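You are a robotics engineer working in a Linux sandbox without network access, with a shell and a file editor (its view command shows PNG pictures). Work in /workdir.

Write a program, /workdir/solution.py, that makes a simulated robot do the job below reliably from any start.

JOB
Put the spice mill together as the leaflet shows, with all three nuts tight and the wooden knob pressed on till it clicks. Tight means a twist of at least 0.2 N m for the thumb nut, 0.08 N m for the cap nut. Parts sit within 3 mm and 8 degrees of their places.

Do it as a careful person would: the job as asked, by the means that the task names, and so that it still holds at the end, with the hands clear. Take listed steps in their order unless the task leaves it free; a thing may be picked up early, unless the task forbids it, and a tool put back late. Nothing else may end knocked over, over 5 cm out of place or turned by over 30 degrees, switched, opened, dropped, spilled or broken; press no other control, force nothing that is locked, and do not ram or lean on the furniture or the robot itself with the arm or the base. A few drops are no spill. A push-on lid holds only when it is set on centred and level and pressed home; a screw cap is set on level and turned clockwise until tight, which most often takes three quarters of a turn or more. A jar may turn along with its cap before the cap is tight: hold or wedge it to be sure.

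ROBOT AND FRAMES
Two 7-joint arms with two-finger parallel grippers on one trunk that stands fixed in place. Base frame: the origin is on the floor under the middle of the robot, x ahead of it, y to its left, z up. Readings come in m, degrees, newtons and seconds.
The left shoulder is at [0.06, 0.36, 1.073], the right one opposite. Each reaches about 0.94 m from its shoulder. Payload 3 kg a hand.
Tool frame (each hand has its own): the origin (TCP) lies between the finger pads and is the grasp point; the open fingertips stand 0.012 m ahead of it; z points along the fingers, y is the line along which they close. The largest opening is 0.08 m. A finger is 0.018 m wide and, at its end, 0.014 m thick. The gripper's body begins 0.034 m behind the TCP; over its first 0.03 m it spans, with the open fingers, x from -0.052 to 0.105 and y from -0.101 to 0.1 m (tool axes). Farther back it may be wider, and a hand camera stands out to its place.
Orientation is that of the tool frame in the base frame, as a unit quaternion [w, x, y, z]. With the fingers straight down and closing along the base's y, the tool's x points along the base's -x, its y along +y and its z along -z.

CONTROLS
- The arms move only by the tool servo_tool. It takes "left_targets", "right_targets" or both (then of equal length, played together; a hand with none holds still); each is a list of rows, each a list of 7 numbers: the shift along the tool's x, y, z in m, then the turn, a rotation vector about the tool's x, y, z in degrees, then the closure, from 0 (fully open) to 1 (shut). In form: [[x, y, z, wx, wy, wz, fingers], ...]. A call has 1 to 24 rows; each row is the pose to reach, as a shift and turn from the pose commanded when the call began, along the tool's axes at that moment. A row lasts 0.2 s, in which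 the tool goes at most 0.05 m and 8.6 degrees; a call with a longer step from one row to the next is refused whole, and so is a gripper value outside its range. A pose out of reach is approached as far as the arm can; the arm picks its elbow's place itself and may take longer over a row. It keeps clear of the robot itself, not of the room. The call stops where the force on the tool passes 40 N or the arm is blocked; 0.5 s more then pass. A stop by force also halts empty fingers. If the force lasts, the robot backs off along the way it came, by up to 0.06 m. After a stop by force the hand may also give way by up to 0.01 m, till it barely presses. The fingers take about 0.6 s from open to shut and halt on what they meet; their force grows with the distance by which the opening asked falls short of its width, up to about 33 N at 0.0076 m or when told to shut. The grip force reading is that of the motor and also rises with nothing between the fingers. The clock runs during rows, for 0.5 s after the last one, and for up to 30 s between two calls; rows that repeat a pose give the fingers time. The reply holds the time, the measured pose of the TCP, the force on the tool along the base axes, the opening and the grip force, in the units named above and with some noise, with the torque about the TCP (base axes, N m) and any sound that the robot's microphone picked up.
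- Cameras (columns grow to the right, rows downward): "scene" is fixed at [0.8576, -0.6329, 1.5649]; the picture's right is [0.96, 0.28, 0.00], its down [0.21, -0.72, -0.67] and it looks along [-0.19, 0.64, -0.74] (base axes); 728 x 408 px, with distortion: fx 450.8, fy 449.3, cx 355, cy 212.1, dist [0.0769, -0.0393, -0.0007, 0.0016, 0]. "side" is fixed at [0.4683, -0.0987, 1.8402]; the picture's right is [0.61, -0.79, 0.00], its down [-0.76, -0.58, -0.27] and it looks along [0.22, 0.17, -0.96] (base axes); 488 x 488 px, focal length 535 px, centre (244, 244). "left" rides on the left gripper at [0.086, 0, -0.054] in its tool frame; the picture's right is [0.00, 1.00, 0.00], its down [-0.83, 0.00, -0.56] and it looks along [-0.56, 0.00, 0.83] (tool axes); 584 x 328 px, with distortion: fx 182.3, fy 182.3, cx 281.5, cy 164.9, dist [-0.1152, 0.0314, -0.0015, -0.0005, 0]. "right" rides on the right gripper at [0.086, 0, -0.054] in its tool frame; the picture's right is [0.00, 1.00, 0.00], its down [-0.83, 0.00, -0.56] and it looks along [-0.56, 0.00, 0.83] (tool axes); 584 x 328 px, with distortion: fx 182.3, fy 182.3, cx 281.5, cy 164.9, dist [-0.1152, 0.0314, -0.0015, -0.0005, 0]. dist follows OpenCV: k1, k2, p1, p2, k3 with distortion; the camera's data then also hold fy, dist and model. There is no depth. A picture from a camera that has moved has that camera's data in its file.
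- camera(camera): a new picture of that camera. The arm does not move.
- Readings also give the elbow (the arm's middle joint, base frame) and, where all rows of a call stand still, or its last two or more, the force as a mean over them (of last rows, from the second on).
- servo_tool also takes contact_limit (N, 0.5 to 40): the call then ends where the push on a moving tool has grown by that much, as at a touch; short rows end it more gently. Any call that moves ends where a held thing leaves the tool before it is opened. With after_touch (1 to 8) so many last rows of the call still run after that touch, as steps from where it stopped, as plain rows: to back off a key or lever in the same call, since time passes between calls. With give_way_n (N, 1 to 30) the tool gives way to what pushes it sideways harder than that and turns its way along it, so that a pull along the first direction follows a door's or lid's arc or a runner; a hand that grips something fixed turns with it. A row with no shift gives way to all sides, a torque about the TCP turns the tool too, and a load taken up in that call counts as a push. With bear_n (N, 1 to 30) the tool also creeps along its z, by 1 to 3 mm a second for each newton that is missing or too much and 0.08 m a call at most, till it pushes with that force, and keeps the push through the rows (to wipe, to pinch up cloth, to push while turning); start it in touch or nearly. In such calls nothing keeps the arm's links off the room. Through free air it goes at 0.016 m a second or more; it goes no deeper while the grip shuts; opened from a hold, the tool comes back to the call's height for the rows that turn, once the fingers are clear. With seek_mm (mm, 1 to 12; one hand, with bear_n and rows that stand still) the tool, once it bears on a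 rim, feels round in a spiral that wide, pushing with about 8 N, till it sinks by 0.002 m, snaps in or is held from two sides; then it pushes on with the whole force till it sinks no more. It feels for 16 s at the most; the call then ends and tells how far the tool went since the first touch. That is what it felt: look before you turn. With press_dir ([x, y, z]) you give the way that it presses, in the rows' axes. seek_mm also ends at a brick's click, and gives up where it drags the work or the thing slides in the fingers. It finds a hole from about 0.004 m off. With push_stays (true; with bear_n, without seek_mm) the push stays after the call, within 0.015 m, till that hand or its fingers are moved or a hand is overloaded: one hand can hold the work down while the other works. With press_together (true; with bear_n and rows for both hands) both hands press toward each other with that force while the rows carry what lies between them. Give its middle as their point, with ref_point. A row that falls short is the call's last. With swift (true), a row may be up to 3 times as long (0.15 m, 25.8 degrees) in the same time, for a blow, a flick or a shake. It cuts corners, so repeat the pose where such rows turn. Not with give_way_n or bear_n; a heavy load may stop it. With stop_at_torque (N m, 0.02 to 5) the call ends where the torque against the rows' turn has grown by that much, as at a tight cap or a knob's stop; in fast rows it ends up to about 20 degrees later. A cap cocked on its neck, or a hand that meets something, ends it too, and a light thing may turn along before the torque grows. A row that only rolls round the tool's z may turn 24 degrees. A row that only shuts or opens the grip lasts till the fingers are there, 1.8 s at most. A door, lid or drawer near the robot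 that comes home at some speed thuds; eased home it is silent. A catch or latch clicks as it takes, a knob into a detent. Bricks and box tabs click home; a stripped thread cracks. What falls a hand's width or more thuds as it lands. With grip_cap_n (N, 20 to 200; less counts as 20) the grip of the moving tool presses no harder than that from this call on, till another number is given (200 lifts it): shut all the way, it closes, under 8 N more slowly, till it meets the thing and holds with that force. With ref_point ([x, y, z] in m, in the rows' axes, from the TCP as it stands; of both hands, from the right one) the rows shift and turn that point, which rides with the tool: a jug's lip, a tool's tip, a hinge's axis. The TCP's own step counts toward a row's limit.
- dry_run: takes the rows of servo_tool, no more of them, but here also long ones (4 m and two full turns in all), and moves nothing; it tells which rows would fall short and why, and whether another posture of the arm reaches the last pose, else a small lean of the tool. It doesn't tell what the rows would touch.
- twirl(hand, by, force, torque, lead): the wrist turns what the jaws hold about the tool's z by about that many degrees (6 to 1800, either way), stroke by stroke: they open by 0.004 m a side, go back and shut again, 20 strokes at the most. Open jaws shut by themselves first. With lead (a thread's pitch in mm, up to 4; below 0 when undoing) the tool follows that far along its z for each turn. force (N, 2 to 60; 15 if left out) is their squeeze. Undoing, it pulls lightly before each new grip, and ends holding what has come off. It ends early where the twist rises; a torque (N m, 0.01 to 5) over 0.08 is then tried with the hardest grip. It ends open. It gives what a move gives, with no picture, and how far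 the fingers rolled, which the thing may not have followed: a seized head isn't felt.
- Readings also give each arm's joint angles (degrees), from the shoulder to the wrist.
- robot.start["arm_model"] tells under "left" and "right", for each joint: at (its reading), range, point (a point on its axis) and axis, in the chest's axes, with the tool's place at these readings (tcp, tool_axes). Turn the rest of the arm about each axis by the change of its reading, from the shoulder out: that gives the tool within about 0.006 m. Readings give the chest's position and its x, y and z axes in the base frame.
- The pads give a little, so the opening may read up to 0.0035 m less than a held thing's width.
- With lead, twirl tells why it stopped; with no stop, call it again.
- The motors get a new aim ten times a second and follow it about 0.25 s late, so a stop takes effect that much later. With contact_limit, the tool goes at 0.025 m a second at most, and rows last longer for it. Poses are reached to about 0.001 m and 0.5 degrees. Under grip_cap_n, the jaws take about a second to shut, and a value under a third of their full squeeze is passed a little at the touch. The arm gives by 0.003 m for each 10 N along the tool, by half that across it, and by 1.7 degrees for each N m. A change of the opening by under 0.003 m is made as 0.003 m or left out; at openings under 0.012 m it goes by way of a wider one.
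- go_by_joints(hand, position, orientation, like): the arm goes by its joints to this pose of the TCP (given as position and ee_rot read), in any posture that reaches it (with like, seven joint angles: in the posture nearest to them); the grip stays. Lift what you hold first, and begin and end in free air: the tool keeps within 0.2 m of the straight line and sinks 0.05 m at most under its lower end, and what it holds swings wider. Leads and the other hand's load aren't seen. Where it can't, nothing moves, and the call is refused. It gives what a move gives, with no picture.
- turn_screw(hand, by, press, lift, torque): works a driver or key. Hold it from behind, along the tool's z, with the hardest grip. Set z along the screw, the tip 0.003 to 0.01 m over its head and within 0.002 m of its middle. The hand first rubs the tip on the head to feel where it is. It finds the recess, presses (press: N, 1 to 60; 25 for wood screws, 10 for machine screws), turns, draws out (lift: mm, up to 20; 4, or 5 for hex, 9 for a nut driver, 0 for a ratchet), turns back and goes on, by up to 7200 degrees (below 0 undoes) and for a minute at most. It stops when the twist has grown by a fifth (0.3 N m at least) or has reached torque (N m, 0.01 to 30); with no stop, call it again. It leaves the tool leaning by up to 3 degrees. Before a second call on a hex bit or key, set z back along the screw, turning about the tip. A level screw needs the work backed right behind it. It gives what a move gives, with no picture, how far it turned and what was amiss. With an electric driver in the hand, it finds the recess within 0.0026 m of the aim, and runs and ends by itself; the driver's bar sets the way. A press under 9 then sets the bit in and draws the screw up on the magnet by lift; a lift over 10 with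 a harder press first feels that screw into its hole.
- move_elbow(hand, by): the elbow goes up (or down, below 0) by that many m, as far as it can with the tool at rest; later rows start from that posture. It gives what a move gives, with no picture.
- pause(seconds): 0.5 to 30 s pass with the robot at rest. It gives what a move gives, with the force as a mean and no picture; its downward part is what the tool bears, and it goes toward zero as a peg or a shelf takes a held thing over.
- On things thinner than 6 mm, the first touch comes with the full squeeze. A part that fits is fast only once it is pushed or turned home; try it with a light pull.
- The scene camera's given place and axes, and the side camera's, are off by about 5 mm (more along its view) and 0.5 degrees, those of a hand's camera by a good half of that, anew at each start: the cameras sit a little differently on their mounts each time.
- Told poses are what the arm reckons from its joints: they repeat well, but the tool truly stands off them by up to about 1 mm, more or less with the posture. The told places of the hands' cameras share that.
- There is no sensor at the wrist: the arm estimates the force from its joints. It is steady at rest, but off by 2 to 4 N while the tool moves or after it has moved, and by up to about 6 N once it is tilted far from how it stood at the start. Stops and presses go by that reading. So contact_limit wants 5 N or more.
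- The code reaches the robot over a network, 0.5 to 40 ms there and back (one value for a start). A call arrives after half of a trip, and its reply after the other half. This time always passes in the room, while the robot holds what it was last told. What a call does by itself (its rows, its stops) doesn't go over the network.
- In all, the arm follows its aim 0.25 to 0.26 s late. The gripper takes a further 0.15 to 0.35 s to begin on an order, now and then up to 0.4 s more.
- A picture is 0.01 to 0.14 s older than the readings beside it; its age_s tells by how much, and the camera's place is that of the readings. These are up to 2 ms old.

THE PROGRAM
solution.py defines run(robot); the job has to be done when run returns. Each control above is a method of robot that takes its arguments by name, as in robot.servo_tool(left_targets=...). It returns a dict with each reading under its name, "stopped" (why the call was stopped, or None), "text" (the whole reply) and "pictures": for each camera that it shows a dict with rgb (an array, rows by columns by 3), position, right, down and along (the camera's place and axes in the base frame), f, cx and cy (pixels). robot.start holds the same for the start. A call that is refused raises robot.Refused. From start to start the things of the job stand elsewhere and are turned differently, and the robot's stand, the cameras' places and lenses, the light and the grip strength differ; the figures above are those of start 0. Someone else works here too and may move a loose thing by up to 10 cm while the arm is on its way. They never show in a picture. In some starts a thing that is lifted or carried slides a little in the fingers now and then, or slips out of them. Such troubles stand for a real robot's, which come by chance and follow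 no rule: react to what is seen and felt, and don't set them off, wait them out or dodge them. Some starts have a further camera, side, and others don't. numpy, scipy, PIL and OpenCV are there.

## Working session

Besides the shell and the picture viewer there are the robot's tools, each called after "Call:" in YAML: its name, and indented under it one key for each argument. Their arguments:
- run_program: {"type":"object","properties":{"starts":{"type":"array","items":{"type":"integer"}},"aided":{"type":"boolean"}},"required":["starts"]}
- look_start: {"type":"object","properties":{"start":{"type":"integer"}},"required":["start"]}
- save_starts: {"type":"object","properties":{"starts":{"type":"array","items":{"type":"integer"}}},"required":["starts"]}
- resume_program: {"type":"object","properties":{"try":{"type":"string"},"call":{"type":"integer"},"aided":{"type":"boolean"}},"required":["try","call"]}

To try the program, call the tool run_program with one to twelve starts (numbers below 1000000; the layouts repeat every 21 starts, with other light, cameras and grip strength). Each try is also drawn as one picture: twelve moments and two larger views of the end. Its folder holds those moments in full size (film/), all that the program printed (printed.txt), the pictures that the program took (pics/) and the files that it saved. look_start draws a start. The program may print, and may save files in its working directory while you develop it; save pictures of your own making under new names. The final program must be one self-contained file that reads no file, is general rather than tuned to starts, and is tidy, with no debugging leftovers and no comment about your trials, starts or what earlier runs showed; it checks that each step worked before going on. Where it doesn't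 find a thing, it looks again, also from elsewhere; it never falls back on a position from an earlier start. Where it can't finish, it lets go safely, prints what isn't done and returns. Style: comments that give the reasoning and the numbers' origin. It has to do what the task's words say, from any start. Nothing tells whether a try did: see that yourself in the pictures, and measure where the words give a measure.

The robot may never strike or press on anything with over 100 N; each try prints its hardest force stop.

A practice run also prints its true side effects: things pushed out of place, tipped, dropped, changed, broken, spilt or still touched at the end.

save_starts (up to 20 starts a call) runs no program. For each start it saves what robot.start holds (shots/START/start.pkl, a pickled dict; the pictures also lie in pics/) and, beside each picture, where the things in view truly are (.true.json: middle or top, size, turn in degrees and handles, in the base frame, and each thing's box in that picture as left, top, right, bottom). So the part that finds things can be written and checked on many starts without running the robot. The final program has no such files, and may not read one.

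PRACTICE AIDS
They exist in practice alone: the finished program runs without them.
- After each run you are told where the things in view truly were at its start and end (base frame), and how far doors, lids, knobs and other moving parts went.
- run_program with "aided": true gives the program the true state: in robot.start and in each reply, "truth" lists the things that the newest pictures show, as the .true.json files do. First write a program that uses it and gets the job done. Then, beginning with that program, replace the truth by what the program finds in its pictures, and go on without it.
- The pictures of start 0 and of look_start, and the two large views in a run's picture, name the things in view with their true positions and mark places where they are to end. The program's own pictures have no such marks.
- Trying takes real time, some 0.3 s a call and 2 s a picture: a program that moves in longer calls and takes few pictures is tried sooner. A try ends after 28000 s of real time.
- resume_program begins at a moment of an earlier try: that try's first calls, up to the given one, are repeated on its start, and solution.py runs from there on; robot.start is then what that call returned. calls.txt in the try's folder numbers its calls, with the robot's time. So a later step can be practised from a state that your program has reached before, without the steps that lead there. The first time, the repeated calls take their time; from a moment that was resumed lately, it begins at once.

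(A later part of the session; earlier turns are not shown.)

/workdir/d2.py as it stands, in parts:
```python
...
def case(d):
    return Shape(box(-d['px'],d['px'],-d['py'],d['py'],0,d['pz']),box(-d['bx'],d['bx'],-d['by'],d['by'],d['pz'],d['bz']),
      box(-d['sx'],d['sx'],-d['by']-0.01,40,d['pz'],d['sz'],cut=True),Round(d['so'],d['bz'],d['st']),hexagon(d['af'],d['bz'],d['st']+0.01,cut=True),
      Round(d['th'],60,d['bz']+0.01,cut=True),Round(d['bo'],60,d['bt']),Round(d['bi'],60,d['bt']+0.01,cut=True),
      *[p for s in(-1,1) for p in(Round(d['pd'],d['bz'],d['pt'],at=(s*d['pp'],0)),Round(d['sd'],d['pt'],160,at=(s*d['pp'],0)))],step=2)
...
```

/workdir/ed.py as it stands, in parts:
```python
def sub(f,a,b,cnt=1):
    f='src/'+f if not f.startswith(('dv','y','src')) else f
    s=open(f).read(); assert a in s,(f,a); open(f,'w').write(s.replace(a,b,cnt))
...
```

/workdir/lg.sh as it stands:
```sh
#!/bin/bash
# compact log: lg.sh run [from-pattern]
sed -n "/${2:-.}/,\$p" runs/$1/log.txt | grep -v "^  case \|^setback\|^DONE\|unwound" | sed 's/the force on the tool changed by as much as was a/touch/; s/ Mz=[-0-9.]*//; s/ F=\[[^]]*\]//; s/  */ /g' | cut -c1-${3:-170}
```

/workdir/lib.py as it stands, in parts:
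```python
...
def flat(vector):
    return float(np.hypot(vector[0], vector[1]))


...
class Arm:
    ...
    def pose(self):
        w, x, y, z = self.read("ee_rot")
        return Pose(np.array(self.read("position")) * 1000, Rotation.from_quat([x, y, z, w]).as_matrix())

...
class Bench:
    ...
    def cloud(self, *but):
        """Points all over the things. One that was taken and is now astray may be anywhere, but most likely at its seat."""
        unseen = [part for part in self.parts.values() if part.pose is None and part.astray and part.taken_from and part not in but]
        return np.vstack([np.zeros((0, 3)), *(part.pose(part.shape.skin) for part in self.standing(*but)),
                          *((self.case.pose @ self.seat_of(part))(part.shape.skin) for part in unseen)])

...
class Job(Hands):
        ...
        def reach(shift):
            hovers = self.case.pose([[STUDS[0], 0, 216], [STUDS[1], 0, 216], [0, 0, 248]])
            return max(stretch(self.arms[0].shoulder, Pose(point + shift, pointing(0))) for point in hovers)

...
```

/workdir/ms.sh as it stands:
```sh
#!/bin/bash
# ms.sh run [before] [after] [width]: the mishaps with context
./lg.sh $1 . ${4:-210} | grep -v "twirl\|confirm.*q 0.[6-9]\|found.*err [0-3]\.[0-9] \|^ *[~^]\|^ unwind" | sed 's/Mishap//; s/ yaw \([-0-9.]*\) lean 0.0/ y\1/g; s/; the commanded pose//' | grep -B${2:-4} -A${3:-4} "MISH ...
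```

Call:
run_program:
  starts: [310,311,312,313,314,315,316,317,318,319,320,321]
  aided: true

```text
start 310: the program ran to its end; ended at 42 s after 64 calls; force stops 0; side effects: none; picture: runs/049_start310/film.png
truly, at the start (base frame, m): mill case middle [0.79, 0.061, 0.82], turned -60.0 degrees; spice drawer middle [0.703, 0.255, 0.761], turned -120.0 degrees; mill shaft middle [0.849, 0.224, 0.813], turned -89.0 degrees; cone burr middle [0.759, 0.364, 0.752], turned -101.0 degrees; ring burr middle [0.682, 0.372, 0.75], turned -124.0 degrees; brass hopper middle [0.86, 0.39, 0.761], turned -82.0 degrees; iron bridge middle [0.848, -0.149, 0.745], turned -83.0 degrees; bronze bush middle [0.679, -0.092, 0.75], turned -62.0 degrees; spacer ring middle [0.714, -0.151, 0.746], turned -99.0 degrees; crank arm middle [0.602, -0.118, 0.753], turned -76.0 degrees; thumb nut middle [0.713, -0.269, 0.748], turned -113.0 degrees; thumb nut middle [0.781, -0.218, 0.748], turned -71.0 degrees; cap nut middle [0.896, -0.272, 0.751], turned -60.0 degrees; wooden knob middle [0.659, -0.159, 0.757], turned -102.0 degrees; shaft holder middle [0.849, 0.224, 0.753], turned -89.0 degrees
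truly, at the end (base frame, m): mill case middle [0.79, 0.061, 0.82], turned -60.0 degrees; spice drawer middle [0.703, 0.255, 0.761], turned -120.0 degrees; mill shaft middle [0.849, 0.224, 0.813], turned -89.0 degrees; cone burr middle [0.759, 0.364, 0.752], turned -101.0 degrees; ring burr middle [0.682, 0.372, 0.75], turned -124.0 degrees; brass hopper middle [0.86, 0.39, 0.761], turned -82.0 degrees; iron bridge middle [0.848, -0.149, 0.745], turned -83.0 degrees; bronze bush middle [0.679, -0.092, 0.75], turned -62.0 degrees; spacer ring middle [0.714, -0.151, 0.746], turned -99.0 degrees; crank arm middle [0.602, -0.118, 0.753], turned -76.0 degrees; thumb nut middle [0.713, -0.269, 0.748], turned -113.0 degrees; thumb nut middle [0.781, -0.218, 0.748], turned -71.0 degrees; cap nut middle [0.896, -0.272, 0.751], turned -60.0 degrees; wooden knob middle [0.659, -0.159, 0.757], turned -102.0 degrees; shaft holder middle [0.849, 0.224, 0.753], turned -89.0 degrees
not done: bring the case within reach; slide the drawer in; push the drawer home; mount the shaft; mount the cone; mount the ring; mount the hopper; mount the bridge; mount the bush; mount the thumb nut; mount the second thumb nut; tighten the second thumb nut; tighten the thumb nut; mount the space | mishaps 8

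start 311: the program ran to its end; ended at 41 s after 64 calls; force stops 0; side effects: none; picture: runs/049_start311/film.png
truly, at the start (base frame, m): mill case middle [0.792, 0.078, 0.82], turned -104.0 degrees; spice drawer middle [0.641, 0.258, 0.761], turned -80.0 degrees; mill shaft middle [0.829, 0.225, 0.813], turned -86.0 degrees; cone burr middle [0.787, 0.316, 0.752], turned -101.0 degrees; ring burr middle [0.753, 0.401, 0.75], turned -71.0 degrees; brass hopper middle [0.895, 0.376, 0.761], turned -109.0 degrees; iron bridge middle [0.84, -0.125, 0.745], turned -92.0 degrees; bronze bush middle [0.747, -0.098, 0.75], turned -76.0 degrees; spacer ring middle [0.725, -0.169, 0.746], turned -82.0 degrees; crank arm middle [0.623, -0.084, 0.753], turned -61.0 degrees; thumb nut middle [0.807, -0.237, 0.748], turned -79.0 degrees; thumb nut middle [0.748, -0.224, 0.748], turned -68.0 degrees; cap nut middle [0.753, -0.302, 0.751], turned -110.0 degrees; wooden knob middle [0.596, -0.185, 0.757], turned -55.0 degrees; shaft holder middle [0.829, 0.225, 0.753], turned -86.0 degrees
truly, at the end (base frame, m): mill case middle [0.792, 0.078, 0.82], turned -104.0 degrees; spice drawer middle [0.641, 0.258, 0.761], turned -80.0 degrees; mill shaft middle [0.829, 0.225, 0.813], turned -86.0 degrees; cone burr middle [0.787, 0.316, 0.752], turned -101.0 degrees; ring burr middle [0.753, 0.401, 0.75], turned -71.0 degrees; brass hopper middle [0.895, 0.376, 0.761], turned -109.0 degrees; iron bridge middle [0.84, -0.125, 0.745], turned -92.0 degrees; bronze bush middle [0.747, -0.098, 0.75], turned -76.0 degrees; spacer ring middle [0.725, -0.169, 0.746], turned -82.0 degrees; crank arm middle [0.623, -0.084, 0.753], turned -61.0 degrees;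 thumb nut middle [0.807, -0.237, 0.748], turned -79.0 degrees; thumb nut middle [0.748, -0.224, 0.748], turned -68.0 degrees; cap nut middle [0.753, -0.302, 0.751], turned -110.0 degrees; wooden knob middle [0.596, -0.185, 0.757], turned -55.0 degrees; shaft holder middle [0.829, 0.225, 0.753], turned -86.0 degrees
not done: bring the case within reach; slide the drawer in; push the drawer home; mount the shaft; mount the cone; mount the ring; mount the hopper; mount the bridge; mount the bush; mount the thumb nut; mount the second thumb nut; tighten the second thumb nut; tighten the thumb nut; mount the space | mishaps 8

start 312: the program ran to its end; ended at 41 s after 64 calls; force stops 0; side effects: none; picture: runs/049_start312/film.png
truly, at the start (base frame, m): mill case middle [0.796, 0.084, 0.82], turned -96.0 degrees; spice drawer middle [0.642, 0.16, 0.761], turned -117.0 degrees; mill shaft middle [0.815, 0.225, 0.813], turned -124.0 degrees; cone burr middle [0.799, 0.363, 0.752], turned -84.0 degrees; ring burr middle [0.723, 0.395, 0.75], turned -65.0 degrees; brass hopper middle [0.929, 0.363, 0.761], turned -74.0 degrees; iron bridge middle [0.851, -0.103, 0.745], turned -91.0 degrees; bronze bush middle [0.654, 0.055, 0.75], turned -124.0 degrees; spacer ring middle [0.769, -0.085, 0.746], turned -54.0 degrees; crank arm middle [0.601, -0.086, 0.753], turned -85.0 degrees; thumb nut middle [0.716, -0.273, 0.748], turned -69.0 degrees; thumb nut middle [0.7, -0.329, 0.748], turned -86.0 degrees; cap nut middle [0.778, -0.215, 0.751], turned -91.0 degrees; wooden knob middle [0.612, -0.209, 0.757], turned -127.0 degrees
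truly, at the end (base frame, m): mill case middle [0.796, 0.084, 0.82], turned -96.0 degrees; spice drawer middle [0.642, 0.16, 0.761], turned -117.0 degrees; mill shaft middle [0.815, 0.225, 0.813], turned -124.0 degrees; cone burr middle [0.799, 0.363, 0.752], turned -84.0 degrees; ring burr middle [0.723, 0.395, 0.75], turned -65.0 degrees; brass hopper middle [0.929, 0.363, 0.761], turned -74.0 degrees; iron bridge middle [0.851, -0.103, 0.745], turned -91.0 degrees; bronze bush middle [0.654, 0.055, 0.75], turned -124.0 degrees; spacer ring middle [0.769, -0.085, 0.746], turned -54.0 degrees; crank arm middle [0.601, -0.086, 0.753], turned -85.0 degrees; thumb nut middle [0.716, -0.273, 0.748], turned -69.0 degrees; thumb nut middle [0.7, -0.329, 0.748], turned -86.0 degrees; cap nut middle [0.778, -0.215, 0.751], turned -91.0 degrees; wooden knob middle [0.612, -0.209, 0.757], turned -127.0 degrees
not done: bring the case within reach; slide the drawer in; push the drawer home; mount the shaft; mount the cone; mount the ring; mount the hopper; mount the bridge; mount the bush; mount the thumb nut; mount the second thumb nut; tighten the second thumb nut; tighten the thumb nut; mount the space | mishaps 8

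start 313: the program ran to its end; ended at 41 s after 64 calls; force stops 0; side effects: none; picture: runs/049_start313/film.png
truly, at the start (base frame, m): mill case middle [0.793, 0.077, 0.82], turned -60.0 degrees; spice drawer middle [0.705, 0.232, 0.761], turned -89.0 degrees; mill shaft middle [0.83, 0.222, 0.813], turned -88.0 degrees; cone burr middle [0.793, 0.285, 0.752], turned -82.0 degrees; ring burr middle [0.691, 0.317, 0.75], turned -123.0 degrees; brass hopper middle [0.939, 0.329, 0.761], turned -64.0 degrees; iron bridge middle [0.83, -0.116, 0.745], turned -97.0 degrees; bronze bush middle [0.732, -0.053, 0.75], turned -96.0 degrees; spacer ring middle [0.762, -0.181, 0.746], turned -89.0 degrees; crank arm middle [0.643, -0.096, 0.753], turned -84.0 degrees; thumb nut middle [0.713, -0.108, 0.748], turned -84.0 degrees; thumb nut middle [0.765, -0.266, 0.748], turned -62.0 degrees; cap nut middle [0.78, -0.317, 0.751], turned -113.0 degrees; wooden knob middle [0.591, -0.236, 0.757], turned -66.0 degrees; shaft holder middle [0.83, 0.222, 0.753], turned -88.0 degrees
truly, at the end (base frame, m): mill case middle [0.793, 0.077, 0.82], turned -60.0 degrees; spice drawer middle [0.705, 0.232, 0.761], turned -89.0 degrees; mill shaft middle [0.83, 0.222, 0.813], turned -88.0 degrees; cone burr middle [0.793, 0.285, 0.752], turned -82.0 degrees; ring burr middle [0.691, 0.317, 0.75], turned -123.0 degrees; brass hopper middle [0.939, 0.329, 0.761], turned -64.0 degrees; iron bridge middle [0.83, -0.116, 0.745], turned -97.0 degrees; bronze bush middle [0.732, -0.053, 0.75], turned -96.0 degrees; spacer ring middle [0.762, -0.181, 0.746], turned -89.0 degrees; crank arm middle [0.643, -0.096, 0.753], turned -84.0 degrees; thumb nut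 middle [0.713, -0.108, 0.748], turned -84.0 degrees; thumb nut middle [0.765, -0.266, 0.748], turned -62.0 degrees; cap nut middle [0.78, -0.317, 0.751], turned -113.0 degrees; wooden knob middle [0.591, -0.236, 0.757], turned -66.0 degrees; shaft holder middle [0.83, 0.222, 0.753], turned -88.0 degrees
not done: bring the case within reach; slide the drawer in; push the drawer home; mount the shaft; mount the cone; mount the ring; mount the hopper; mount the bridge; mount the bush; mount the thumb nut; mount the second thumb nut; tighten the second thumb nut; tighten the thumb nut; mount the space | mishaps 8

start 314: the program ran to its end; ended at 42 s after 64 calls; force stops 0; side effects: none; picture: runs/049_start314/film.png
truly, at the start (base frame, m): mill case middle [0.774, 0.083, 0.82], turned -100.0 degrees; spice drawer middle [0.637, 0.235, 0.761], turned -104.0 degrees; mill shaft middle [0.776, 0.254, 0.813], turned -82.0 degrees; cone burr middle [0.85, 0.28, 0.752], turned -76.0 degrees; ring burr middle [0.637, 0.381, 0.75], turned -102.0 degrees; brass hopper middle [0.938, 0.359, 0.761], turned -109.0 degrees; iron bridge middle [0.831, -0.149, 0.745], turned -70.0 degrees; bronze bush middle [0.695, -0.104, 0.75], turned -118.0 degrees; spacer ring middle [0.74, -0.167, 0.746], turned -52.0 degrees; crank arm middle [0.631, -0.001, 0.753], turned -122.0 degrees; thumb nut middle [0.71, -0.229, 0.748], turned -86.0 degrees; thumb nut middle [0.766, -0.282, 0.748], turned -99.0 degrees; cap nut middle [0.906, -0.214, 0.751], turned -59.0 degrees; wooden knob middle [0.631, -0.136, 0.757], turned -79.0 degrees; shaft holder middle [0.776, 0.254, 0.753], turned -82.0 degrees
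truly, at the end (base frame, m): mill case middle [0.774, 0.083, 0.82], turned -100.0 degrees; spice drawer middle [0.637, 0.235, 0.761], turned -104.0 degrees; mill shaft middle [0.776, 0.254, 0.813], turned -82.0 degrees; cone burr middle [0.85, 0.28, 0.752], turned -76.0 degrees; ring burr middle [0.637, 0.381, 0.75], turned -102.0 degrees; brass hopper middle [0.938, 0.359, 0.761], turned -109.0 degrees; iron bridge middle [0.831, -0.149, 0.745], turned -70.0 degrees; bronze bush middle [0.695, -0.104, 0.75], turned -118.0 degrees; spacer ring middle [0.74, -0.167, 0.746], turned -52.0 degrees; crank arm middle [0.631, -0.001, 0.753], turned -122.0 degrees; thumb nut middle [0.71, -0.229, 0.748], turned -86.0 degrees; thumb nut middle [0.766, -0.282, 0.748], turned -99.0 degrees; cap nut middle [0.906, -0.214, 0.751], turned -59.0 degrees; wooden knob middle [0.631, -0.136, 0.757], turned -79.0 degrees; shaft holder middle [0.776, 0.254, 0.753], turned -82.0 degrees
not done: bring the case within reach; slide the drawer in; push the drawer home; mount the shaft; mount the cone; mount the ring; mount the hopper; mount the bridge; mount the bush; mount the thumb nut; mount the second thumb nut; tighten the second thumb nut; tighten the thumb nut; mount the space | mishaps 8

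start 315: the program ran to its end; ended at 41 s after 64 calls; force stops 0; side effects: none; picture: runs/049_start315/film.png
truly, at the start (base frame, m): mill case middle [0.765, 0.087, 0.82], turned -102.0 degrees; spice drawer middle [0.656, 0.23, 0.761], turned -90.0 degrees; mill shaft middle [0.779, 0.236, 0.813], turned -80.0 degrees; cone burr middle [0.688, 0.297, 0.752], turned -55.0 degrees; ring burr middle [0.688, 0.372, 0.75], turned -98.0 degrees; brass hopper middle [0.918, 0.339, 0.761], turned -116.0 degrees; iron bridge middle [0.839, -0.101, 0.745], turned -103.0 degrees; bronze bush middle [0.666, -0.091, 0.75], turned -62.0 degrees; spacer ring middle [0.76, -0.121, 0.746], turned -114.0 degrees; crank arm middle [0.63, -0.004, 0.753], turned -90.0 degrees; thumb nut middle [0.715, -0.176, 0.748], turned -83.0 degrees; thumb nut middle [0.772, -0.304, 0.748], turned -67.0 degrees; cap nut middle [0.745, -0.24, 0.751], turned -75.0 degrees; wooden knob middle [0.597, -0.163, 0.757], turned -93.0 degrees; shaft holder middle [0.779, 0.236, 0.753], turned -80.0 degrees
truly, at the end (base frame, m): mill case middle [0.765, 0.087, 0.82], turned -102.0 degrees; spice drawer middle [0.656, 0.23, 0.761], turned -90.0 degrees; mill shaft middle [0.779, 0.236, 0.813], turned -80.0 degrees; cone burr middle [0.688, 0.297, 0.752], turned -55.0 degrees; ring burr middle [0.688, 0.372, 0.75], turned -98.0 degrees; brass hopper middle [0.918, 0.339, 0.761], turned -116.0 degrees; iron bridge middle [0.839, -0.101, 0.745], turned -103.0 degrees; bronze bush middle [0.666, -0.091, 0.75], turned -62.0 degrees; spacer ring middle [0.76, -0.121, 0.746], turned -114.0 degrees; crank arm middle [0.63, -0.004, 0.753], turned -90.0 degrees; thumb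 nut middle [0.715, -0.176, 0.748], turned -83.0 degrees; thumb nut middle [0.772, -0.304, 0.748], turned -67.0 degrees; cap nut middle [0.745, -0.24, 0.751], turned -75.0 degrees; wooden knob middle [0.597, -0.163, 0.757], turned -93.0 degrees; shaft holder middle [0.779, 0.236, 0.753], turned -80.0 degrees
not done: bring the case within reach; slide the drawer in; push the drawer home; mount the shaft; mount the cone; mount the ring; mount the hopper; mount the bridge; mount the bush; mount the thumb nut; mount the second thumb nut; tighten the second thumb nut; tighten the thumb nut; mount the space | mishaps 8

start 316: the program ran to its end; ended at 41 s after 64 calls; force stops 0; side effects: none; picture: runs/049_start316/film.png
truly, at the start (base frame, m): mill case middle [0.764, 0.073, 0.82], turned -93.0 degrees; spice drawer middle [0.676, 0.277, 0.761], turned -107.0 degrees; mill shaft middle [0.868, 0.247, 0.813], turned -111.0 degrees; cone burr middle [0.784, 0.292, 0.752], turned -77.0 degrees; ring burr middle [0.694, 0.388, 0.75], turned -95.0 degrees; brass hopper middle [0.914, 0.366, 0.761], turned -108.0 degrees; iron bridge middle [0.817, -0.124, 0.745], turned -89.0 degrees; bronze bush middle [0.714, -0.088, 0.75], turned -99.0 degrees; spacer ring middle [0.764, -0.091, 0.746], turned -94.0 degrees; crank arm middle [0.635, 0.02, 0.753], turned -79.0 degrees; thumb nut middle [0.72, -0.203, 0.748], turned -61.0 degrees; thumb nut middle [0.871, -0.332, 0.748], turned -69.0 degrees; cap nut middle [0.794, -0.272, 0.751], turned -79.0 degrees; wooden knob middle [0.783, -0.222, 0.757], turned -109.0 degrees; shaft holder middle [0.868, 0.247, 0.753], turned -111.0 degrees
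truly, at the end (base frame, m): mill case middle [0.764, 0.073, 0.82], turned -93.0 degrees; spice drawer middle [0.676, 0.277, 0.761], turned -107.0 degrees; mill shaft middle [0.868, 0.247, 0.813], turned -111.0 degrees; cone burr middle [0.784, 0.292, 0.752], turned -77.0 degrees; ring burr middle [0.694, 0.388, 0.75], turned -95.0 degrees; brass hopper middle [0.914, 0.366, 0.761], turned -108.0 degrees; iron bridge middle [0.817, -0.124, 0.745], turned -89.0 degrees; bronze bush middle [0.714, -0.088, 0.75], turned -99.0 degrees; spacer ring middle [0.764, -0.091, 0.746], turned -94.0 degrees; crank arm middle [0.635, 0.02, 0.753], turned -79.0 degrees; thumb nut middle [0.72, -0.203, 0.748], turned -61.0 degrees; thumb nut middle [0.871, -0.332, 0.748], turned -69.0 degrees; cap nut middle [0.794, -0.272, 0.751], turned -79.0 degrees; wooden knob middle [0.783, -0.222, 0.757], turned -109.0 degrees; shaft holder middle [0.868, 0.247, 0.753], turned -111.0 degrees
not done: bring the case within reach; slide the drawer in; push the drawer home; mount the shaft; mount the cone; mount the ring; mount the hopper; mount the bridge; mount the bush; mount the thumb nut; mount the second thumb nut; tighten the second thumb nut; tighten the thumb nut; mount the space | mishaps 8

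start 317: the program ran to its end; ended at 43 s after 64 calls; force stops 0; side effects: none; picture: runs/049_start317/film.png
truly, at the start (base frame, m): mill case middle [0.784, 0.086, 0.82], turned -116.0 degrees; spice drawer middle [0.65, 0.25, 0.761], turned -97.0 degrees; mill shaft middle [0.797, 0.249, 0.813], turned -100.0 degrees; cone burr middle [0.765, 0.325, 0.752], turned -93.0 degrees; ring burr middle [0.611, 0.336, 0.75], turned -82.0 degrees; brass hopper middle [0.85, 0.395, 0.761], turned -74.0 degrees; iron bridge middle [0.836, -0.162, 0.745], turned -103.0 degrees; bronze bush middle [0.816, -0.058, 0.75], turned -84.0 degrees; spacer ring middle [0.675, -0.166, 0.746], turned -114.0 degrees; crank arm middle [0.604, -0.069, 0.753], turned -61.0 degrees; thumb nut middle [0.711, -0.24, 0.748], turned -96.0 degrees; thumb nut middle [0.738, -0.306, 0.748], turned -114.0 degrees; cap nut middle [0.905, -0.232, 0.751], turned -96.0 degrees; wooden knob middle [0.616, -0.157, 0.757], turned -61.0 degrees; shaft holder middle [0.797, 0.249, 0.753], turned -100.0 degrees
truly, at the end (base frame, m): mill case middle [0.784, 0.086, 0.82], turned -116.0 degrees; spice drawer middle [0.65, 0.25, 0.761], turned -97.0 degrees; mill shaft middle [0.797, 0.249, 0.813], turned -100.0 degrees; cone burr middle [0.765, 0.325, 0.752], turned -93.0 degrees; ring burr middle [0.611, 0.336, 0.75], turned -82.0 degrees; brass hopper middle [0.85, 0.395, 0.761], turned -74.0 degrees; iron bridge middle [0.836, -0.162, 0.745], turned -103.0 degrees; bronze bush middle [0.816, -0.058, 0.75], turned -84.0 degrees; spacer ring middle [0.675, -0.166, 0.746], turned -114.0 degrees; crank arm middle [0.604, -0.069, 0.753], turned -61.0 degrees; thumb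 nut middle [0.711, -0.24, 0.748], turned -96.0 degrees; thumb nut middle [0.738, -0.306, 0.748], turned -114.0 degrees; cap nut middle [0.905, -0.232, 0.751], turned -96.0 degrees; wooden knob middle [0.616, -0.157, 0.757], turned -61.0 degrees; shaft holder middle [0.797, 0.249, 0.753], turned -100.0 degrees
not done: bring the case within reach; slide the drawer in; push the drawer home; mount the shaft; mount the cone; mount the ring; mount the hopper; mount the bridge; mount the bush; mount the thumb nut; mount the second thumb nut; tighten the second thumb nut; tighten the thumb nut; mount the space | mishaps 8

start 318: the program ran to its end; ended at 41 s after 64 calls; force stops 0; side effects: none; picture: runs/049_start318/film.png
truly, at the start (base frame, m): mill case middle [0.743, 0.07, 0.82], turned -105.0 degrees; spice drawer middle [0.69, 0.24, 0.761], turned -88.0 degrees; mill shaft middle [0.858, 0.214, 0.813], turned -84.0 degrees; cone burr middle [0.739, 0.315, 0.752], turned -69.0 degrees; ring burr middle [0.621, 0.35, 0.75], turned -125.0 degrees; brass hopper middle [0.844, 0.392, 0.761], turned -109.0 degrees; iron bridge middle [0.881, -0.144, 0.745], turned -89.0 degrees; bronze bush middle [0.831, -0.064, 0.75], turned -103.0 degrees; spacer ring middle [0.782, -0.083, 0.746], turned -78.0 degrees; crank arm middle [0.684, -0.118, 0.753], turned -74.0 degrees; thumb nut middle [0.799, -0.246, 0.748], turned -104.0 degrees; thumb nut middle [0.741, -0.211, 0.748], turned -112.0 degrees; cap nut middle [0.783, -0.297, 0.751], turned -72.0 degrees; wooden knob middle [0.606, -0.109, 0.757], turned -52.0 degrees; shaft holder middle [0.858, 0.214, 0.753], turned -84.0 degrees
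truly, at the end (base frame, m): mill case middle [0.743, 0.07, 0.82], turned -105.0 degrees; spice drawer middle [0.69, 0.24, 0.761], turned -88.0 degrees; mill shaft middle [0.858, 0.214, 0.813], turned -84.0 degrees; cone burr middle [0.739, 0.315, 0.752], turned -69.0 degrees; ring burr middle [0.621, 0.35, 0.75], turned -125.0 degrees; brass hopper middle [0.844, 0.392, 0.761], turned -109.0 degrees; iron bridge middle [0.881, -0.144, 0.745], turned -89.0 degrees; bronze bush middle [0.831, -0.064, 0.75], turned -103.0 degrees; spacer ring middle [0.782, -0.083, 0.746], turned -78.0 degrees; crank arm middle [0.684, -0.118, 0.753], turned -74.0 degrees; thumb nut middle [0.799, -0.246, 0.748], turned -104.0 degrees; thumb nut middle [0.741, -0.211, 0.748], turned -112.0 degrees; cap nut middle [0.783, -0.297, 0.751], turned -72.0 degrees; wooden knob middle [0.606, -0.109, 0.757], turned -52.0 degrees; shaft holder middle [0.858, 0.214, 0.753], turned -84.0 degrees
not done: bring the case within reach; slide the drawer in; push the drawer home; mount the shaft; mount the cone; mount the ring; mount the hopper; mount the bridge; mount the bush; mount the thumb nut; mount the second thumb nut; tighten the second thumb nut; tighten the thumb nut; mount the space | mishaps 8

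start 319: the program ran to its end; ended at 41 s after 64 calls; force stops 0; side effects: none; picture: runs/049_start319/film.png
truly, at the start (base frame, m): mill case middle [0.781, 0.046, 0.82], turned -77.0 degrees; spice drawer middle [0.625, 0.243, 0.761], turned -98.0 degrees; mill shaft middle [0.783, 0.222, 0.813], turned -73.0 degrees; cone burr middle [0.743, 0.308, 0.752], turned -103.0 degrees; ring burr middle [0.636, 0.344, 0.75], turned -124.0 degrees; brass hopper middle [0.904, 0.304, 0.761], turned -94.0 degrees; iron bridge middle [0.837, -0.152, 0.745], turned -76.0 degrees; bronze bush middle [0.756, -0.101, 0.75], turned -107.0 degrees; spacer ring middle [0.761, -0.155, 0.746], turned -105.0 degrees; crank arm middle [0.661, -0.038, 0.753], turned -79.0 degrees; thumb nut middle [0.777, -0.223, 0.748], turned -108.0 degrees; thumb nut middle [0.813, -0.312, 0.748], turned -85.0 degrees; cap nut middle [0.899, -0.299, 0.751], turned -82.0 degrees; wooden knob middle [0.714, -0.3, 0.757], turned -122.0 degrees; shaft holder middle [0.783, 0.222, 0.753], turned -73.0 degrees
truly, at the end (base frame, m): mill case middle [0.781, 0.046, 0.82], turned -77.0 degrees; spice drawer middle [0.625, 0.243, 0.761], turned -98.0 degrees; mill shaft middle [0.783, 0.222, 0.813], turned -73.0 degrees; cone burr middle [0.743, 0.308, 0.752], turned -103.0 degrees; ring burr middle [0.636, 0.344, 0.75], turned -124.0 degrees; brass hopper middle [0.904, 0.304, 0.761], turned -94.0 degrees; iron bridge middle [0.837, -0.152, 0.745], turned -76.0 degrees; bronze bush middle [0.756, -0.101, 0.75], turned -107.0 degrees; spacer ring middle [0.761, -0.155, 0.746], turned -105.0 degrees; crank arm middle [0.661, -0.038, 0.753], turned -79.0 degrees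; thumb nut middle [0.777, -0.223, 0.748], turned -108.0 degrees; thumb nut middle [0.813, -0.312, 0.748], turned -85.0 degrees; cap nut middle [0.899, -0.299, 0.751], turned -82.0 degrees; wooden knob middle [0.714, -0.3, 0.757], turned -122.0 degrees; shaft holder middle [0.783, 0.222, 0.753], turned -73.0 degrees
not done: bring the case within reach; slide the drawer in; push the drawer home; mount the shaft; mount the cone; mount the ring; mount the hopper; mount the bridge; mount the bush; mount the thumb nut; mount the second thumb nut; tighten the second thumb nut; tighten the thumb nut; mount the space | mishaps 8

start 320: the program ran to its end; ended at 42 s after 64 calls; force stops 0; side effects: none; picture: runs/049_start320/film.png
truly, at the start (base frame, m): mill case middle [0.753, 0.057, 0.82], turned -62.0 degrees; spice drawer middle [0.71, 0.221, 0.761], turned -78.0 degrees; mill shaft middle [0.82, 0.206, 0.813], turned -84.0 degrees; cone burr middle [0.786, 0.339, 0.752], turned -98.0 degrees; ring burr middle [0.687, 0.362, 0.75], turned -66.0 degrees; brass hopper middle [0.923, 0.3, 0.761], turned -82.0 degrees; iron bridge middle [0.824, -0.135, 0.745], turned -97.0 degrees; bronze bush middle [0.698, -0.092, 0.75], turned -70.0 degrees; spacer ring middle [0.761, -0.154, 0.746], turned -90.0 degrees; crank arm middle [0.593, -0.068, 0.753], turned -84.0 degrees; thumb nut middle [0.725, -0.216, 0.748], turned -115.0 degrees; thumb nut middle [0.779, -0.279, 0.748], turned -67.0 degrees; cap nut middle [0.727, -0.298, 0.751], turned -105.0 degrees; wooden knob middle [0.661, -0.181, 0.757], turned -62.0 degrees; shaft holder middle [0.82, 0.206, 0.753], turned -84.0 degrees
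truly, at the end (base frame, m): mill case middle [0.753, 0.057, 0.82], turned -62.0 degrees; spice drawer middle [0.71, 0.221, 0.761], turned -78.0 degrees; mill shaft middle [0.82, 0.206, 0.813], turned -84.0 degrees; cone burr middle [0.786, 0.339, 0.752], turned -98.0 degrees; ring burr middle [0.687, 0.362, 0.75], turned -66.0 degrees; brass hopper middle [0.923, 0.3, 0.761], turned -82.0 degrees; iron bridge middle [0.824, -0.135, 0.745], turned -97.0 degrees; bronze bush middle [0.698, -0.092, 0.75], turned -70.0 degrees; spacer ring middle [0.761, -0.154, 0.746], turned -90.0 degrees; crank arm middle [0.593, -0.068, 0.753], turned -84.0 degrees; thumb nut middle [0.725, -0.216, 0.748], turned -115.0 degrees; thumb nut middle [0.779, -0.279, 0.748], turned -67.0 degrees; cap nut middle [0.727, -0.298, 0.751], turned -105.0 degrees; wooden knob middle [0.661, -0.181, 0.757], turned -62.0 degrees; shaft holder middle [0.82, 0.206, 0.753], turned -84.0 degrees
not done: bring the case within reach; slide the drawer in; push the drawer home; mount the shaft; mount the cone; mount the ring; mount the hopper; mount the bridge; mount the bush; mount the thumb nut; mount the second thumb nut; tighten the second thumb nut; tighten the thumb nut; mount the space | mishaps 8

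start 321: the program ran to its end; ended at 40 s after 64 calls; force stops 0; side effects: none; picture: runs/049_start321/film.png
truly, at the start (base frame, m): mill case middle [0.777, 0.089, 0.82], turned -90.0 degrees; spice drawer middle [0.662, 0.221, 0.761], turned -85.0 degrees; mill shaft middle [0.776, 0.228, 0.813], turned -83.0 degrees; cone burr middle [0.758, 0.311, 0.752], turned -67.0 degrees; ring burr middle [0.709, 0.404, 0.75], turned -92.0 degrees; brass hopper middle [0.9, 0.318, 0.761], turned -89.0 degrees; iron bridge middle [0.857, -0.1, 0.745], turned -103.0 degrees; bronze bush middle [0.786, -0.108, 0.75], turned -94.0 degrees; spacer ring middle [0.731, -0.034, 0.746], turned -121.0 degrees; crank arm middle [0.708, -0.131, 0.753], turned -101.0 degrees; thumb nut middle [0.792, -0.202, 0.748], turned -110.0 degrees; thumb nut middle [0.857, -0.308, 0.748], turned -66.0 degrees; cap nut middle [0.717, -0.232, 0.751], turned -94.0 degrees; wooden knob middle [0.779, -0.283, 0.757], turned -108.0 degrees; shaft holder middle [0.776, 0.228, 0.753], turned -83.0 degrees
truly, at the end (base frame, m): mill case middle [0.777, 0.089, 0.82], turned -90.0 degrees; spice drawer middle [0.662, 0.221, 0.761], turned -85.0 degrees; mill shaft middle [0.776, 0.228, 0.813], turned -83.0 degrees; cone burr middle [0.758, 0.311, 0.752], turned -67.0 degrees; ring burr middle [0.709, 0.404, 0.75], turned -92.0 degrees; brass hopper middle [0.9, 0.318, 0.761], turned -89.0 degrees; iron bridge middle [0.857, -0.1, 0.745], turned -103.0 degrees; bronze bush middle [0.786, -0.108, 0.75], turned -94.0 degrees; spacer ring middle [0.731, -0.034, 0.746], turned -121.0 degrees; crank arm middle [0.708, -0.131, 0.753], turned -101.0 degrees; thumb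 nut middle [0.792, -0.202, 0.748], turned -110.0 degrees; thumb nut middle [0.857, -0.308, 0.748], turned -66.0 degrees; cap nut middle [0.717, -0.232, 0.751], turned -94.0 degrees; wooden knob middle [0.779, -0.283, 0.757], turned -108.0 degrees; shaft holder middle [0.776, 0.228, 0.753], turned -83.0 degrees
not done: bring the case within reach; slide the drawer in; push the drawer home; mount the shaft; mount the cone; mount the ring; mount the hopper; mount the bridge; mount the bush; mount the thumb nut; mount the second thumb nut; tighten the second thumb nut; tighten the thumb nut; mount the space | mishaps 8
```

```bash
cd /workdir && head -20 runs/049_start310/log.txt | cut -c1-220; diff src_045/g_bench.py src/g_bench.py
```

```text
cwd /workdir/runs/049_start310
MISHAP AttributeError("'NoneType' object has no attribute 'p'") ['t=0 p=[ 633.4  200.3 1082.1] F=[0. 0. 0.] Mz=0.00 w=80.0 g=0.1  ', 't=1 p=[ 592.9 -317.3 1021.9] F=[0. 0. 0.] Mz=0.00 w=80.0 g=0.1  ']
Traceback (most recent call last):
  File "solution.py", line 2061, in attempt
    self.survey()
    ~~~~~~~~~~~^^
  File "solution.py", line 1275, in survey
    sweeps = {arm: self.sweep(arm) for arm in self.arms[::-1]}
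                   ~~~~~~~~~~^^^^^
  File "solution.py", line 1208, in sweep
    return [self.view_from(arm, Pose([x, y, 975], pointing(0, tilt))) for x, tilt, row in ((676, 20, ys), (780, 35, ys[::-1])) for y in row]
            ~~~~~~~~~~~~~~^^^^^^^^^^^^^^^^^^^^^^^^^^^^^^^^^^^^^^^^^^^
  File "solution.py", line 1200, in view_from
    self.travel(arm, pose)
    ~~~~~~~~~~~^^^^^^^^^^^
  File "solution.py", line 1166, in travel
    self.park(other)
    ~~~~~~~~~^^^^^^^
  File "solution.py", line 1173, in park
    self.go(arm, Pose([610, 430 * arm.side, 1090], pointing(toward)))
70a71,86
>     def low_leg(self, arm, start, cloud):
>         """What falls from over the mill's height bounces by up to 130 mm, and may roll on. So a load goes up only at a free place
>         beside the mill, midway between the table's front edge and the end of the hands' reach. These stations take it there."""
>         def over(spot):
>             return start.shifted((spot - here) * [1, 1, 0])
> 
>         def risk(spot):
>             crowded = max(55 - things.query(spot[:2])[0], 0)
>             return abs(spot[0] - 745) + 2 * crowded + flat(spot - mill) / 2 + flat(spot - here) / 4 + 10 * strain(arm, over(spot))
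> 
>         here, mill, things = (start @ arm.held)(arm.load.shape.middle), self.case.pose.p, cKDTree(cloud[:, :2])
>         # The palm clears the case from 190 mm off its axis.
>         spots = [mill + out * heading(np.copysign(way, here[1] - mill[1])) for out in (190, 225, 260) for way in (90, 105, 120, 135)]
>         legs = [(risk(spot), self.crossing(arm, start, over(spot), cloud)) for spot in sorted([here, *spots], key=risk)[:4]]
>         return min(legs, key=lambda leg: leg[0] + 2 * leg[1][1].p[2])[1]
> 
73,80c89,91
<         cloud, stations, mill = self.cloud(arm.load), [start], self.case.pose
<         if arm.load and start.p[2] < goal.p[2] and flat(goal.p - mill.p) < 110 < flat(start.p - mill.p):
<             # What falls from over the mill's height bounces far. So a load goes up only at the mill's side or before it,
<             # where the hands could get at it again. The palm clears the case from 190 mm off its axis.
<             x, y, _ = (start @ arm.held).p - mill.p
<             sides = [start.shifted(out * heading(bearing([min(x, 0), y])) - [x, y, 0]) for out in (190, 230, 270) if x > 20 or out + 20 < np.hypot(x, y)]
<             legs = [self.crossing(arm, start, side, cloud) for side in sides if strain(arm, side) < np.inf]
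<             stations += min(legs, key=lambda leg: leg[1].p[2] + flat(leg[1].p - mill.p) / 2, default=[])
---
>         cloud, stations, mill = self.cloud(arm.load), [start], self.case.pose.p
>         if arm.load and start.p[2] < goal.p[2] and flat(goal.p - mill) < 110 < flat(start.p - mill):
>             stations += self.low_leg(arm, start, cloud)
```

```bash
cd /workdir && cat > e_.py <<'E'
from ed import *
sub('g_bench.py','''        cloud, stations, mill = self.cloud(arm.load), [start], self.case.pose.p
        if arm.load and start.p[2] < goal.p[2] and flat(goal.p - mill) < 110 < flat(start.p - mill):''','''        cloud, stations, mill = self.cloud(arm.load), [start], self.case.pose
        if arm.load and start.p[2] < goal.p[2] and flat(goal.p - mill.p) < 110 < flat(start.p - mill.p):''')
sub('g_bench.py','''"""What falls from over the mill's height bounces by up to 130 mm, and may roll on. So a load goes up only at a free place
        beside the mill, midway between the table's front edge and the end of the hands' reach. These stations take it there."""''',
'''"""What falls from over the mill's height bounces far, and may roll on. So a load goes up only at a free place beside the mill,
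        midway between the table's front edge (x = 550) and the end of the hands' reach (940). These stations take it there."""''')
E
python3 e_.py && ./mk.sh && cat lib.py dv.py y1.py > solution.py
```

```text
(no output)
```

Call:
run_program:
  starts: [318,324]
  aided: true

```text
start 318: the program ran to its end; ended at 2928 s after 1868 calls; force stops 0; side effects: none; picture: runs/050_start318/film.png
truly, at the start (base frame, m): mill case middle [0.743, 0.07, 0.82], turned -105.0 degrees; spice drawer middle [0.69, 0.24, 0.761], turned -88.0 degrees; mill shaft middle [0.858, 0.214, 0.813], turned -84.0 degrees; cone burr middle [0.739, 0.315, 0.752], turned -69.0 degrees; ring burr middle [0.621, 0.35, 0.75], turned -125.0 degrees; brass hopper middle [0.844, 0.392, 0.761], turned -109.0 degrees; iron bridge middle [0.881, -0.144, 0.745], turned -89.0 degrees; bronze bush middle [0.831, -0.064, 0.75], turned -103.0 degrees; spacer ring middle [0.782, -0.083, 0.746], turned -78.0 degrees; crank arm middle [0.684, -0.118, 0.753], turned -74.0 degrees; thumb nut middle [0.799, -0.246, 0.748], turned -104.0 degrees; thumb nut middle [0.741, -0.211, 0.748], turned -112.0 degrees; cap nut middle [0.783, -0.297, 0.751], turned -72.0 degrees; wooden knob middle [0.606, -0.109, 0.757], turned -52.0 degrees; shaft holder middle [0.858, 0.214, 0.753], turned -84.0 degrees
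truly, at the end (base frame, m): mill case middle [0.743, 0.07, 0.82], turned -105.0 degrees; spice drawer middle [0.72, 0.076, 0.775], turned -105.0 degrees; mill shaft middle [0.744, 0.07, 0.866], turned -105.0 degrees; cone burr middle [0.744, 0.07, 0.836], turned -166.0 degrees; ring burr middle [0.743, 0.07, 0.834], turned 135.0 degrees; brass hopper middle [0.744, 0.07, 0.858], turned -133.0 degrees; iron bridge middle [0.743, 0.07, 0.885], turned -104.0 degrees; bronze bush middle [0.744, 0.07, 0.89], turned -154.0 degrees; spacer ring middle [0.744, 0.07, 0.906], turned -93.0 degrees; crank arm middle [0.733, 0.03, 0.924], turned -106.0 degrees; thumb nut middle [0.73, 0.022, 0.897], turned -74.0 degrees; thumb nut middle [0.755, 0.119, 0.897], turned 45.0 degrees; cap nut middle [0.744, 0.07, 0.933], turned -46.0 degrees; wooden knob middle [0.721, -0.012, 0.937], turned -45.0 degrees; star knob middle [0.67, 0.695, 0.751], turned -90.0 degrees
the spice mill is put together | mishaps 6

start 324: the program ran to its end; ended at 1863 s after 1078 calls; force stops 0; side effects: mill knob on the floor; picture: runs/050_start324/film.png
truly, at the start (base frame, m): mill case middle [0.755, 0.069, 0.82], turned -78.0 degrees; spice drawer middle [0.715, 0.216, 0.761], turned -81.0 degrees; mill shaft middle [0.827, 0.252, 0.813], turned -81.0 degrees; cone burr middle [0.758, 0.294, 0.752], turned -63.0 degrees; ring burr middle [0.599, 0.306, 0.75], turned -68.0 degrees; brass hopper middle [0.873, 0.372, 0.761], turned -53.0 degrees; iron bridge middle [0.826, -0.152, 0.745], turned -89.0 degrees; bronze bush middle [0.641, -0.026, 0.75], turned -105.0 degrees; spacer ring middle [0.756, -0.172, 0.746], turned -95.0 degrees; crank arm middle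 [0.676, -0.133, 0.753], turned -114.0 degrees; thumb nut middle [0.768, -0.232, 0.748], turned -91.0 degrees; thumb nut middle [0.803, -0.341, 0.748], turned -78.0 degrees; cap nut middle [0.878, -0.292, 0.751], turned -114.0 degrees; wooden knob middle [0.578, -0.151, 0.757], turned -100.0 degrees; shaft holder middle [0.827, 0.252, 0.753], turned -81.0 degrees
truly, at the end (base frame, m): mill case middle [0.755, 0.069, 0.82], turned -79.0 degrees; spice drawer middle [0.732, 0.064, 0.775], turned -79.0 degrees; mill shaft middle [0.755, 0.069, 0.866], turned -83.0 degrees; cone burr middle [0.754, 0.069, 0.836], turned -83.0 degrees; ring burr middle [0.755, 0.069, 0.834], turned -78.0 degrees; brass hopper middle [0.756, 0.069, 0.858], turned -70.0 degrees; iron bridge middle [0.755, 0.069, 0.885], turned -79.0 degrees; bronze bush middle [0.755, 0.068, 0.89], turned -94.0 degrees; spacer ring middle [0.756, 0.068, 0.906], turned -73.0 degrees; crank arm middle [0.764, 0.027, 0.924], turned -80.0 degrees; thumb nut middle [0.765, 0.02, 0.897], turned -83.0 degrees; thumb nut middle [0.745, 0.118, 0.897], turned -70.0 degrees; cap nut middle [0.756, 0.068, 0.933], turned -58.0 degrees; star knob middle [0.67, 0.695, 0.751], turned -90.0 degrees; shaft holder middle [0.827, 0.252, 0.753], turned -81.0 degrees
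not done: set the knob on; press the knob home; turn the crank along the bridge | mishaps 8
```

```bash
cd /workdir; ./lg.sh 050_start324 "DONE tighten the cap" 200 | head -32; echo; ./ms.sh 050_start318 3 3 190 | head -70; grep -o "survey t=[0-9]* cpu=[0-9]*" runs/050_start318/log.txt | tr '\n' ' '
```

```text
 truth cap nut [756. 67. 922.] tilt 1 | in case [ 2.2 0.6 182. ] -7
 REL tighten the cap nut | nuts [(20, -4), (118, 9)] | cap-shaft 24 crank-shaft 12
 #226 confirm crank moved [-0.1 -1.9] -1.3 lean 2 q 0.87
 aim t=1383 p=[ 611.8 -429. 1090.8] w=49.7 g=0.1 17.75 0.46
 #229 confirm crank moved [0. 0.6] -0.5 lean 2 q 0.75
 aim 18.23
 aimed t=1408 p=[772. -15.6 938.8] w=5.1 g=44.3 
 #233 confirm crank moved [0.5 0.2] -0.0 lean 2 q 0.78
 aim 0.17
plan knob at [ 578.7 -152. 740. ] yaw 0.0 lean 0.0: left cost 0.5 tilt 35->35 wind -10->-9 goal [772. -15.9 917. ] yaw 1.1 lean 0.0 t=1413
 #236 confirm knob moved [0.2 1.1] 0.0 lean 0 q 0.95
 #237 confirm knob moved [0.2 0.1] 0.0 lean 0 q 0.91
 #238 confirm knob moved [ 0.1 -0.2] 0.0 lean 0 q 0.87
 grasped t=1432 p=[ 579. -150.9 773.5] w=24.4 g=43.7 25.8
MISHAP Mishap('the left arm was held up on its way, or lost its load') ['t=1437 p=[ 665.1 -126. 828.6] w=0.0 g=33.8 the held thing left the tool; the commanded pose ']
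 truth knob [ 623. -138. 740.] tilt 0 | in case [ 178. -169.1 0. ] -2
#241 survey t=1479 cpu=67 {}
 found case 0.73 [755.3 70.5 740. ] yaw -78.6 lean 0.0[err 1.6 0d tilt 0]
 found holder 0.94 [827.8 252.8 740. ] yaw 9.5 lean 0.0[err 1.1 0d tilt 0]
 unwind t=1491 p=[ 524.3 -177.1 819. ] w=80.1 g=0.0 [-13.8, 24.3, 29.8, 133.1, -159.3, 13.1, -33.6]
 unwind t=1502 p=[572.4 -96.7 820.1] w=80.1 g=0.0 [6.6, 30.4, 15.7, 119.3, -142.4, 8.7, -43.1]
 #248 examined knob 0.89 [ 623.3 -138.4 740. ] yaw 0.0 lean 0.0[err [ 0.3 -0.4 0. ] tilt 0]
 found knob 0.38 [ 623.3 -138.4 740. ] yaw 0.0 lean 0.0[err 0.5 0d tilt 0]
 unwind t=1512 p=[ 615.6 -202.5 818.3] w=80.1 g=0.2 [127.4, -56.3, -120.7, 125.6, -129.9, 26.2, -97.7]
 #253 confirm crank moved [ 0.2 -1.2] 0.2 lean 1 q 0.82
 aim t=1487 p=[ 609.8 429.7 1089.9] w=79.4 g=0.1 -0.06 0.24
 #256 confirm crank moved [-0.2 0.9] -0.3 lean 1 q 0.87
 aim 0.2
plan knob at [ 623.3 -138.4 740. ] yaw 0.0 lean 0.0: left cost 0.6 tilt 35->35 wind -10->-9 goal [772.2 -14.1 917. ] yaw 1.1 lean 0.0 t=1536
 #259 confirm knob moved [0. 1.2] 0.0 lean 0 q 0.97
 #260 confirm knob moved [-0.3 0. ] 0.0 lean 0 q 0.89
 #261 confirm knob moved [-0. -0.3] 0.0 lean 0 q 0.81

 truth bush [744. 70. 880.] tilt 0 | in case [ -0.3 1. 140. ] -63
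plan thumb nut at [ 741.4 -211.9 740. ] y0.0: right cost 1.4 tilt 25->25 wind -40->25 goal [756.7 118. 896. ] y65.2 t=471
 grasped t=484 p=[ 741.6 -211.8 759. ] w=25.8 g=22.7 26.8
MISHAP ('the right arm was held up on its way, or lost its load') ['t=488 p=[ 741.4 -212. 814. ] w=0.0 g=17.7 the held thing left the tool ']
 truth thumb nut [629. 161. 740.] tilt 0 | in case [ -58.4 -133.7 0. ] 70
 truth second thumb nut [ 736. -164. 740.] tilt 180 | in case [227.8 53.8 0. ] -105
#121 survey t=523 cpu=64 {'second thumb nut': (736, -164, 740, 180)}
--
plan thumb nut at [ 757.5 -177. 755. ] yaw 180.0 lean 180.0: None
plan thumb nut at [ 757.5 -177. 755. ] yaw 180.0 lean 180.0: right cost 42.3 tilt 35->30 wind -60->-60 goal [ 769.1 -192.1 758.5] yaw -163.7 lean 115.0 t=633
 grasped t=655 p=[ 757. -177.6 756.5] w=25.9 g=22.8 26.8
MISHAP ('the right arm was held up on its way, or lost its load') ['t=657 p=[ 756.4 -177. 811.3] w=0.0 g=18.1 the held thing left the tool ']
 truth thumb nut [629. 161. 740.] tilt 0 | in case [ -58.4 -133.7 0. ] 70
 truth second thumb nut [ 757. -176. 740.] tilt 180 | in case [234. 77.2 0. ] -157
#160 survey t=694 cpu=87 {'second thumb nut': (757, -176, 740, 180)}
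--
plan thumb nut at [ 693.7 -230.6 755. ] yaw 180.0 lean 180.0: right cost 41.7 tilt 35->30 wind -30->0 goal [ 713.2 -230. 758.5] yaw -126.2 lean 115.0 t=1214
 grasped t=1236 p=[ 693.1 -230.2 756.6] w=25.6 g=23.2 26.8
 #279 examined thumb nut 0.79 [ 693.9 -229.1 755. ] yaw 180.0 lean 180.0[err [ 0.9 -0.1 0.5] tilt 180]
MISHAP ('the thumb nut could not be taken') ['t=1257 p=[ 714.6 -267.4 834.3] w=80.0 g=0.2 ']
#281 survey t=1291 cpu=172 {'second thumb nut': (693, -229, 740, 180)}
 #294 examined thumb nut 0.80 [ 693.8 -229.5 755. ] yaw 180.0 lean 180.0[err [ 0.8 -0.5 0.5] tilt 180]
plan thumb nut at [ 693.8 -229.5 755. ] yaw 180.0 lean 180.0: None
--
plan thumb nut at [ 716.6 -229.5 753.4] yaw -179.9 lean 90.0: None
plan thumb nut at [ 716.6 -229.5 753.4] yaw -179.9 lean 90.0: right cost 20.2 tilt 30->52 wind -180->-30 goal [ 808.9 -169.4 744.3] yaw -30.0 lean 8.0 t=1507
 grasped t=1530 p=[ 705.7 -230.6 757.2] w=25.8 g=23.0 26.8
MISHAP ('the thumb nut was held up or lost') ['t=1532 p=[ 705.1 -230.2 781.4] w=0.0 g=16.6 the held thing left the tool ']
 truth thumb nut [629. 161. 740.] tilt 0 | in case [ -58.4 -133.7 0. ] 70
 truth second thumb nut [ 728. -234. 733.] tilt 39 | in case [297.5 64.2 -7. ] -44
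#347 survey t=1575 cpu=209 {'second thumb nut': (728, -234, 733, 39)}
--
 insert t=1669 p=[758.6 119.2 918.3] w=26.7 g=23.2 touch thumb nut 9.61 [0. 1.8 0. ] 0
 insert t=1673 p=[757.2 119.9 916.8] w=26.7 g=23.4 touch thumb nut 8.11 [-0.9 1.56 0. ] 0
 #378 inspect thumb nut high 1.8 lean 0 q 0.25
MISHAP ('the thumb nut is not down on its place') ['t=1679 p=[620.3 54.6 957.4] w=32.6 g=0.0 ']
#380 survey t=1714 cpu=218 {'second thumb nut': (652, 162, 735, 120)}
 #388 examined thumb nut 0.62 [660.3 162.9 753.4] yaw 178.5 lean 90.0[err [ 0.8 1.1 -1.6] tilt 120]
 found thumb nut 0.45 [660.3 162.9 753.4] yaw 178.5 lean 90.0[err 8.3 0d tilt 120]
--
 truth second thumb nut [755. 119. 896.] tilt 0 | in case [-50.4 -1.1 156. ] 173
plan second thumb nut at [628.8 161.5 740. ] y69.9: right cost 0.6 tilt 35->35 wind 10->-5 goal [731.2 21.2 896. ] y55.3 t=1843
 grasped t=1857 p=[629.1 164.2 759.1] w=26.2 g=23.3 26.8
MISHAP ('the right arm was held up on its way, or lost its load') ['t=1861 p=[629.2 163.6 883.9] w=0.0 g=17.9 the held thing left the tool ']
 truth thumb nut [630. 164. 740.] tilt 0 | in case [ -61.6 -133.5 0. ] 67
 truth second thumb nut [755. 119. 896.] tilt 0 | in case [-50.4 -1.1 156. ] 173
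#422 survey t=1896 cpu=241 {}
survey t=41 cpu=1 survey t=523 cpu=64 survey t=694 cpu=87 survey t=1291 cpu=172 survey t=1575 cpu=209 survey t=1714 cpu=218 survey t=1896 cpu=241 
```

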